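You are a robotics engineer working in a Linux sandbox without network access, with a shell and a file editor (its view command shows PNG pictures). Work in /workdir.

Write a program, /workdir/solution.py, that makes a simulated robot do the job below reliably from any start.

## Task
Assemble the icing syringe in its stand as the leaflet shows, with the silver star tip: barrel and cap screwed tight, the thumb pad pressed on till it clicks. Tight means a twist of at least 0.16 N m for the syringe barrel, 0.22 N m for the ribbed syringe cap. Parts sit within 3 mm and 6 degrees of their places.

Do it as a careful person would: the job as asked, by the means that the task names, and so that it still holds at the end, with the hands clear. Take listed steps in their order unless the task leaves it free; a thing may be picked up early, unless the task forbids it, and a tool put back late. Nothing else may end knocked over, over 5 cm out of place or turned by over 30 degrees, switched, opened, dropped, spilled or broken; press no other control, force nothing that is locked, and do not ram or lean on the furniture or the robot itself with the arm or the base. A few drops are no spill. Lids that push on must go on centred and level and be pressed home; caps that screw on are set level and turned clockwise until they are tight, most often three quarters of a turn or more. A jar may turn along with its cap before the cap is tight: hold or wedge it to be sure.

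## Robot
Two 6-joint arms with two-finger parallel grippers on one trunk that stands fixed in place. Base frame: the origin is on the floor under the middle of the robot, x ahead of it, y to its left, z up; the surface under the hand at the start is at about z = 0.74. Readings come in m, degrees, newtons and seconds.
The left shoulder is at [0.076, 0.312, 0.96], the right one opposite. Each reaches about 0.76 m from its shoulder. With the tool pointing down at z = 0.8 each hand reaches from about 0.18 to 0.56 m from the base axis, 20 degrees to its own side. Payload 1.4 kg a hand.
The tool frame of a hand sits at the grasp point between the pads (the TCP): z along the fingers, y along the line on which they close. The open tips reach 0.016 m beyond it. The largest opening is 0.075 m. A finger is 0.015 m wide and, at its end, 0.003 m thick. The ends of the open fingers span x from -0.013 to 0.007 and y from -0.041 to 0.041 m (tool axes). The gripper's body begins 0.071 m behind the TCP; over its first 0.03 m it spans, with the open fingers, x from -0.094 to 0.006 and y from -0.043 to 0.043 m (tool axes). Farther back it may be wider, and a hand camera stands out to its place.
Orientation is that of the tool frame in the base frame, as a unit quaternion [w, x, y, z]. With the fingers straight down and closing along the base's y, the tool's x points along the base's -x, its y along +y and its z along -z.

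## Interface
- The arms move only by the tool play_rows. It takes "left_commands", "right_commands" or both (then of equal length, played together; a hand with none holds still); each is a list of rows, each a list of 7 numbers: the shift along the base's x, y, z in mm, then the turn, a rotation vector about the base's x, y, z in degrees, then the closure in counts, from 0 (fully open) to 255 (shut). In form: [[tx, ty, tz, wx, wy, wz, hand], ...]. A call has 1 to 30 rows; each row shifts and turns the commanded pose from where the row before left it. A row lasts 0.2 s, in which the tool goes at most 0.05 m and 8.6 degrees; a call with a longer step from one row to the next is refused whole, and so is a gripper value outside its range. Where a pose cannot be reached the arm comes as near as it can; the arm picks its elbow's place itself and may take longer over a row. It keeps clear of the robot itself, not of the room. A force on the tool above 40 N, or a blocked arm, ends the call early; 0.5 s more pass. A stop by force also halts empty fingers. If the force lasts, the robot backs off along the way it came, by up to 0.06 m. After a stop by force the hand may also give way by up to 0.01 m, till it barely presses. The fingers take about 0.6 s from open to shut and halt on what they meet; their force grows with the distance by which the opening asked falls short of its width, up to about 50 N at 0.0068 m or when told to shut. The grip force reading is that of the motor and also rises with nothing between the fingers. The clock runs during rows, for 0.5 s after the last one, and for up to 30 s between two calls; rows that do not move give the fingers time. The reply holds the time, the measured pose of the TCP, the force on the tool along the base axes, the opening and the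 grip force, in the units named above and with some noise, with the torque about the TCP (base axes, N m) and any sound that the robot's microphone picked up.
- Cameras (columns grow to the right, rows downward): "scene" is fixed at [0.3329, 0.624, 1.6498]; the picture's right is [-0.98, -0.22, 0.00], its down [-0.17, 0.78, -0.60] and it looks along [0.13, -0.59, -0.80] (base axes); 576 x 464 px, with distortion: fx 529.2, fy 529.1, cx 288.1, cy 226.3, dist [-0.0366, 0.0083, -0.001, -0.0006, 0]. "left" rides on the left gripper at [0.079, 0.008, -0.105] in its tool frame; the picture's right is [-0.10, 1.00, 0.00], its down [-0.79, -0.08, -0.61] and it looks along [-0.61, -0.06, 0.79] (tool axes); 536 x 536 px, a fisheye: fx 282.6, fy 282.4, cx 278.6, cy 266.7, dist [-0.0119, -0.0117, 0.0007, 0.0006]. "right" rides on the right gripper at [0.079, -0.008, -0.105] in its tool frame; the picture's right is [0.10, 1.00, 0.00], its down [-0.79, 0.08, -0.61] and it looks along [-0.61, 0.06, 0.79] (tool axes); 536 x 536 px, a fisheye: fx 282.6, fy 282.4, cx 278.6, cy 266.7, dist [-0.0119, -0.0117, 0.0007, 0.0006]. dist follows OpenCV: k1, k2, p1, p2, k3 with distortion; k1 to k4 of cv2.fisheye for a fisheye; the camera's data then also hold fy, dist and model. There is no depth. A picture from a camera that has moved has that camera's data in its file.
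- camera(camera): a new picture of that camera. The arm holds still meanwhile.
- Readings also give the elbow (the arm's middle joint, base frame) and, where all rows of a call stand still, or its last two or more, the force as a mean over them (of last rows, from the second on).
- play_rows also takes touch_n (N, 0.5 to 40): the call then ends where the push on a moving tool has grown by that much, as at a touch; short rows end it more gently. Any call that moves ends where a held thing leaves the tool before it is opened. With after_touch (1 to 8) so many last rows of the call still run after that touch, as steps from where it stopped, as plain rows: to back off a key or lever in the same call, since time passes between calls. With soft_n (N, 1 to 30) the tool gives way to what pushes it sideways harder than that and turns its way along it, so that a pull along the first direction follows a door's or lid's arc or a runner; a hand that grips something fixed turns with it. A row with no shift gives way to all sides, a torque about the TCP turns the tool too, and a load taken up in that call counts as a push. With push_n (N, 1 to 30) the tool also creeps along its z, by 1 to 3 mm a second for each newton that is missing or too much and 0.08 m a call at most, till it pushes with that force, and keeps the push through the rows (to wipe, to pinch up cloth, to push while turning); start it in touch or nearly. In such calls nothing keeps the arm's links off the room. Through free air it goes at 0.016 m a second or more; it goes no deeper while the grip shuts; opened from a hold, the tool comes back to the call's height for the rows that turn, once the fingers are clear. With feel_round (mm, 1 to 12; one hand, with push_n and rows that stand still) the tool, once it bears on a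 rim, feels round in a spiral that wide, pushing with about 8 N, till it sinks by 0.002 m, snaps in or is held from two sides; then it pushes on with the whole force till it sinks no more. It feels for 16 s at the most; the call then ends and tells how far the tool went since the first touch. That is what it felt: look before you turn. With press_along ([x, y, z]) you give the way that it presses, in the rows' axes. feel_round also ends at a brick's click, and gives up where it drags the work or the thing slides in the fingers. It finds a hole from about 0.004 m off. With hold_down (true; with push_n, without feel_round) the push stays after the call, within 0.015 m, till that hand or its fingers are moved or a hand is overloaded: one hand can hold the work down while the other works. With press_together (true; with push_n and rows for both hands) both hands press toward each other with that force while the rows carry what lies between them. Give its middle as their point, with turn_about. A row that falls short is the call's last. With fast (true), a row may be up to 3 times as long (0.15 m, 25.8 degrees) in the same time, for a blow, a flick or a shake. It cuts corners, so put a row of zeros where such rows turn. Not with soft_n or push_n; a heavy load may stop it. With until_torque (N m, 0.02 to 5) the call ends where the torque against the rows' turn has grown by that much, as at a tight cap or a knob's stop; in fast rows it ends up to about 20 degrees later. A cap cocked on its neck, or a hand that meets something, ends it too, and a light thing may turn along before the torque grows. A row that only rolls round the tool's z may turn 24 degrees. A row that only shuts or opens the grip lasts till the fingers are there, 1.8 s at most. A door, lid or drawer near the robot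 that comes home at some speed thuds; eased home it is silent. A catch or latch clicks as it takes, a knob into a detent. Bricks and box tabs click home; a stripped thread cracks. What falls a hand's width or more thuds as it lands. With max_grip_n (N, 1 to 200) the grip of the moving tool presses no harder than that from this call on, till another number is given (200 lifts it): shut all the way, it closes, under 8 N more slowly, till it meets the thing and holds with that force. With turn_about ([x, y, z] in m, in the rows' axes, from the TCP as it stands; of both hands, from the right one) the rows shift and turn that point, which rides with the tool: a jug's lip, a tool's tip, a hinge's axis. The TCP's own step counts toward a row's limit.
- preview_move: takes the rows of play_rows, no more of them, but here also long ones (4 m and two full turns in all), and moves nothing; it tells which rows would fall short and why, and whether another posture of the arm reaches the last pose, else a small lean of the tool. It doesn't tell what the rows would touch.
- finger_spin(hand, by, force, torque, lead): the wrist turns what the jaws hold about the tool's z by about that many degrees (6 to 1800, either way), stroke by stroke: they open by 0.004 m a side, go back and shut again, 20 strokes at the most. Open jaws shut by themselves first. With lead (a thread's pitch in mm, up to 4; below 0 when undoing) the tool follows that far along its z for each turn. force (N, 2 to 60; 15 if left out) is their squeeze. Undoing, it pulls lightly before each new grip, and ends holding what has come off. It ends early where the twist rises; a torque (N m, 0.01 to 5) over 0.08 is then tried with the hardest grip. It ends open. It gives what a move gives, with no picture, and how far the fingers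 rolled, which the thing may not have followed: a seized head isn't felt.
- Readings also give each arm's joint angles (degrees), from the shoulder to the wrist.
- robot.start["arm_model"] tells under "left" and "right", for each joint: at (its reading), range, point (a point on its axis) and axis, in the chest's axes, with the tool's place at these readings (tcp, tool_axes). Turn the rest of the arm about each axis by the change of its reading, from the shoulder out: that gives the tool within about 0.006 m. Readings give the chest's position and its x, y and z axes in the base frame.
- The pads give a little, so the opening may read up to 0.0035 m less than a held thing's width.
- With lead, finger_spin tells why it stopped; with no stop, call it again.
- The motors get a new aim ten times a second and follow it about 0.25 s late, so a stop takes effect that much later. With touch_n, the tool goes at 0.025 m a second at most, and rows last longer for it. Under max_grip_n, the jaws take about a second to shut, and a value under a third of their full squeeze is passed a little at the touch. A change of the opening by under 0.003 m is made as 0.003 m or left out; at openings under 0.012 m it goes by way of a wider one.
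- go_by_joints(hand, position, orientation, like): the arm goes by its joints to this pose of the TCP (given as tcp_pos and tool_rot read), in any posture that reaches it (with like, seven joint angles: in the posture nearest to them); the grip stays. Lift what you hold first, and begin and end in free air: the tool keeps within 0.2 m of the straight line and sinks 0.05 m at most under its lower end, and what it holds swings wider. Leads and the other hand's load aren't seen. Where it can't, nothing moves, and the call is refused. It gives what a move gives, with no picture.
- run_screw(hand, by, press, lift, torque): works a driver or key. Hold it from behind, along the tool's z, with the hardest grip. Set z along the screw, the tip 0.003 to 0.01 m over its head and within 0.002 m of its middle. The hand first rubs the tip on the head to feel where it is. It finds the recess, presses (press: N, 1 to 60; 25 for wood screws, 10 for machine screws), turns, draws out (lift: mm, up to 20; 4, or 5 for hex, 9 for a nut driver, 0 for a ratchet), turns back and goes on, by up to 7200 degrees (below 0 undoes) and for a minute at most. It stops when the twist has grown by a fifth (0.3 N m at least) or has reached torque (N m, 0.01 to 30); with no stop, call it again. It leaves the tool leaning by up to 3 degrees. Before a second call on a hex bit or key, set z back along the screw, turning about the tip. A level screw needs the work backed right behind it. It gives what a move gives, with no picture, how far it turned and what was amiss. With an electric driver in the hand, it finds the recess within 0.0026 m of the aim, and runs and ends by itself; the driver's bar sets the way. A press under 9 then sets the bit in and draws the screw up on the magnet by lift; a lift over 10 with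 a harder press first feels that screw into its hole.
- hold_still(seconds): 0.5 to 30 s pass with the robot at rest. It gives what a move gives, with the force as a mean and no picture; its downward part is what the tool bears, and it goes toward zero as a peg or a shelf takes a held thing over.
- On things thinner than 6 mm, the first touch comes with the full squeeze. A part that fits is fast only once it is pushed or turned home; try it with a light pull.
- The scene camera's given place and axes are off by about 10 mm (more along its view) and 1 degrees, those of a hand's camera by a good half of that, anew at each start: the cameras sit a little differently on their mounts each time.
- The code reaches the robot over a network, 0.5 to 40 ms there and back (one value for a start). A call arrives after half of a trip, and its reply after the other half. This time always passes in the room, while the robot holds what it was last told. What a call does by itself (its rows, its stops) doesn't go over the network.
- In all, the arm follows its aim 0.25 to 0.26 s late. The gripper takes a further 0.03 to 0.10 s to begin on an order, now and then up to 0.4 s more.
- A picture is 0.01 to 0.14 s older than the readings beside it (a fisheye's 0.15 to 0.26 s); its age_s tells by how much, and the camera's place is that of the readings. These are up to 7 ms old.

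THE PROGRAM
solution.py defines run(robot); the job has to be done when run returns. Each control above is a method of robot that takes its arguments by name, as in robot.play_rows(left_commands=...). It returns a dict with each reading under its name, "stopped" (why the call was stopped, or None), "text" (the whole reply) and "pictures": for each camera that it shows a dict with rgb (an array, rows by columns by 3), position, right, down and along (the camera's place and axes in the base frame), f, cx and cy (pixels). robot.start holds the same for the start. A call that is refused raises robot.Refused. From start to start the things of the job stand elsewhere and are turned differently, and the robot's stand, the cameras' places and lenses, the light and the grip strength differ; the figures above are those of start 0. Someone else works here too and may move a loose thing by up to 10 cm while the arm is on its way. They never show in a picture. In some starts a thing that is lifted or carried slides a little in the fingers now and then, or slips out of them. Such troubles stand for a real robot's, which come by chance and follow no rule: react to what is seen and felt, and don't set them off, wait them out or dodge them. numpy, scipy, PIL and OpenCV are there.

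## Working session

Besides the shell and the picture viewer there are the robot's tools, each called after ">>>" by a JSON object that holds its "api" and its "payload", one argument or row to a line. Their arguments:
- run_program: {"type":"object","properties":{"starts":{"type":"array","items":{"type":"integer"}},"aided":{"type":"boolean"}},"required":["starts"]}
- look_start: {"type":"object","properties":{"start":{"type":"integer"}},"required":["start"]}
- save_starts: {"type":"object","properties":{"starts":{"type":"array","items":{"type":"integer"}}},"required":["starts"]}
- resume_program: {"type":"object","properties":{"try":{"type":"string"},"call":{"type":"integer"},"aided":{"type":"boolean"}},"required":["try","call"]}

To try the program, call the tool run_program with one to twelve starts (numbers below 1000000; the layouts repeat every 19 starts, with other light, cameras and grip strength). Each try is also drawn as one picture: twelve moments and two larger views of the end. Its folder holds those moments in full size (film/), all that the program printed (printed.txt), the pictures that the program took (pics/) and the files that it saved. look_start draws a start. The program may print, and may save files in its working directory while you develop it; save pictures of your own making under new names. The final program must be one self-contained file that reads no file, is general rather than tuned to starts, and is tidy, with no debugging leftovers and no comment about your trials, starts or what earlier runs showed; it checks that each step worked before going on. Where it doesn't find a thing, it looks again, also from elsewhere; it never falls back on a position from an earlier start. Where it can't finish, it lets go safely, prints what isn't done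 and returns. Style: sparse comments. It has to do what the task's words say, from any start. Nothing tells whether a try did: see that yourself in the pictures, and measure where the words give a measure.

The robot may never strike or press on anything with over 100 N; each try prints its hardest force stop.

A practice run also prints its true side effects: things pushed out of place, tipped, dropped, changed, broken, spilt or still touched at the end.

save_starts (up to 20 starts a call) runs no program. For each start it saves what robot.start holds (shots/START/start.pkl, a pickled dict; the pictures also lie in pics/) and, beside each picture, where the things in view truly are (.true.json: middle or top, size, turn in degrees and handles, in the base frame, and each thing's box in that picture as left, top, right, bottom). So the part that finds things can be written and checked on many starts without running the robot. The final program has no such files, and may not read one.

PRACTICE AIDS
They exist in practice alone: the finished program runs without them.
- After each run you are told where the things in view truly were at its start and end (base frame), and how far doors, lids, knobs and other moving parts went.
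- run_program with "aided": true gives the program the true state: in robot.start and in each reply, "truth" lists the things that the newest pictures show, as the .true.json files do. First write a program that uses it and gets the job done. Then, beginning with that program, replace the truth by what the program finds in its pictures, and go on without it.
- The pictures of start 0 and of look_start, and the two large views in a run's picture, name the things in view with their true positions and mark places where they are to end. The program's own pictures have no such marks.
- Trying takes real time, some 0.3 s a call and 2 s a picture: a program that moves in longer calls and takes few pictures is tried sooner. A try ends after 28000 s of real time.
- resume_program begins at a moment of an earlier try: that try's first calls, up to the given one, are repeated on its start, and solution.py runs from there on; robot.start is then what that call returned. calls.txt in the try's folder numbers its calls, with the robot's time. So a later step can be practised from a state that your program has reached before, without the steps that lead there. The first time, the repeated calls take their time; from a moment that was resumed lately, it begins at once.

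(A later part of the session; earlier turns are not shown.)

View /workdir/runs/072_start216/film.png

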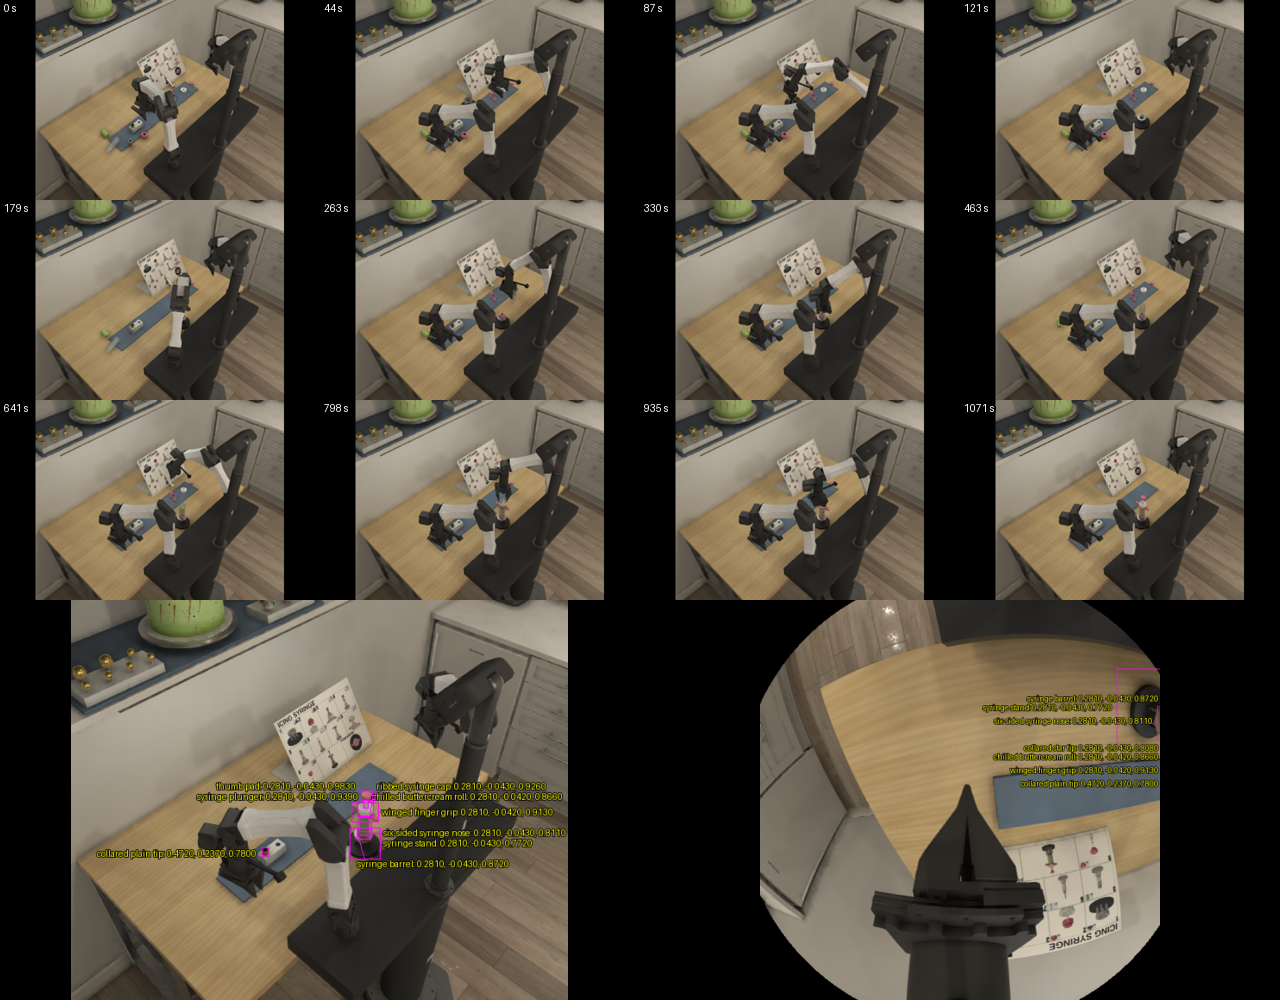

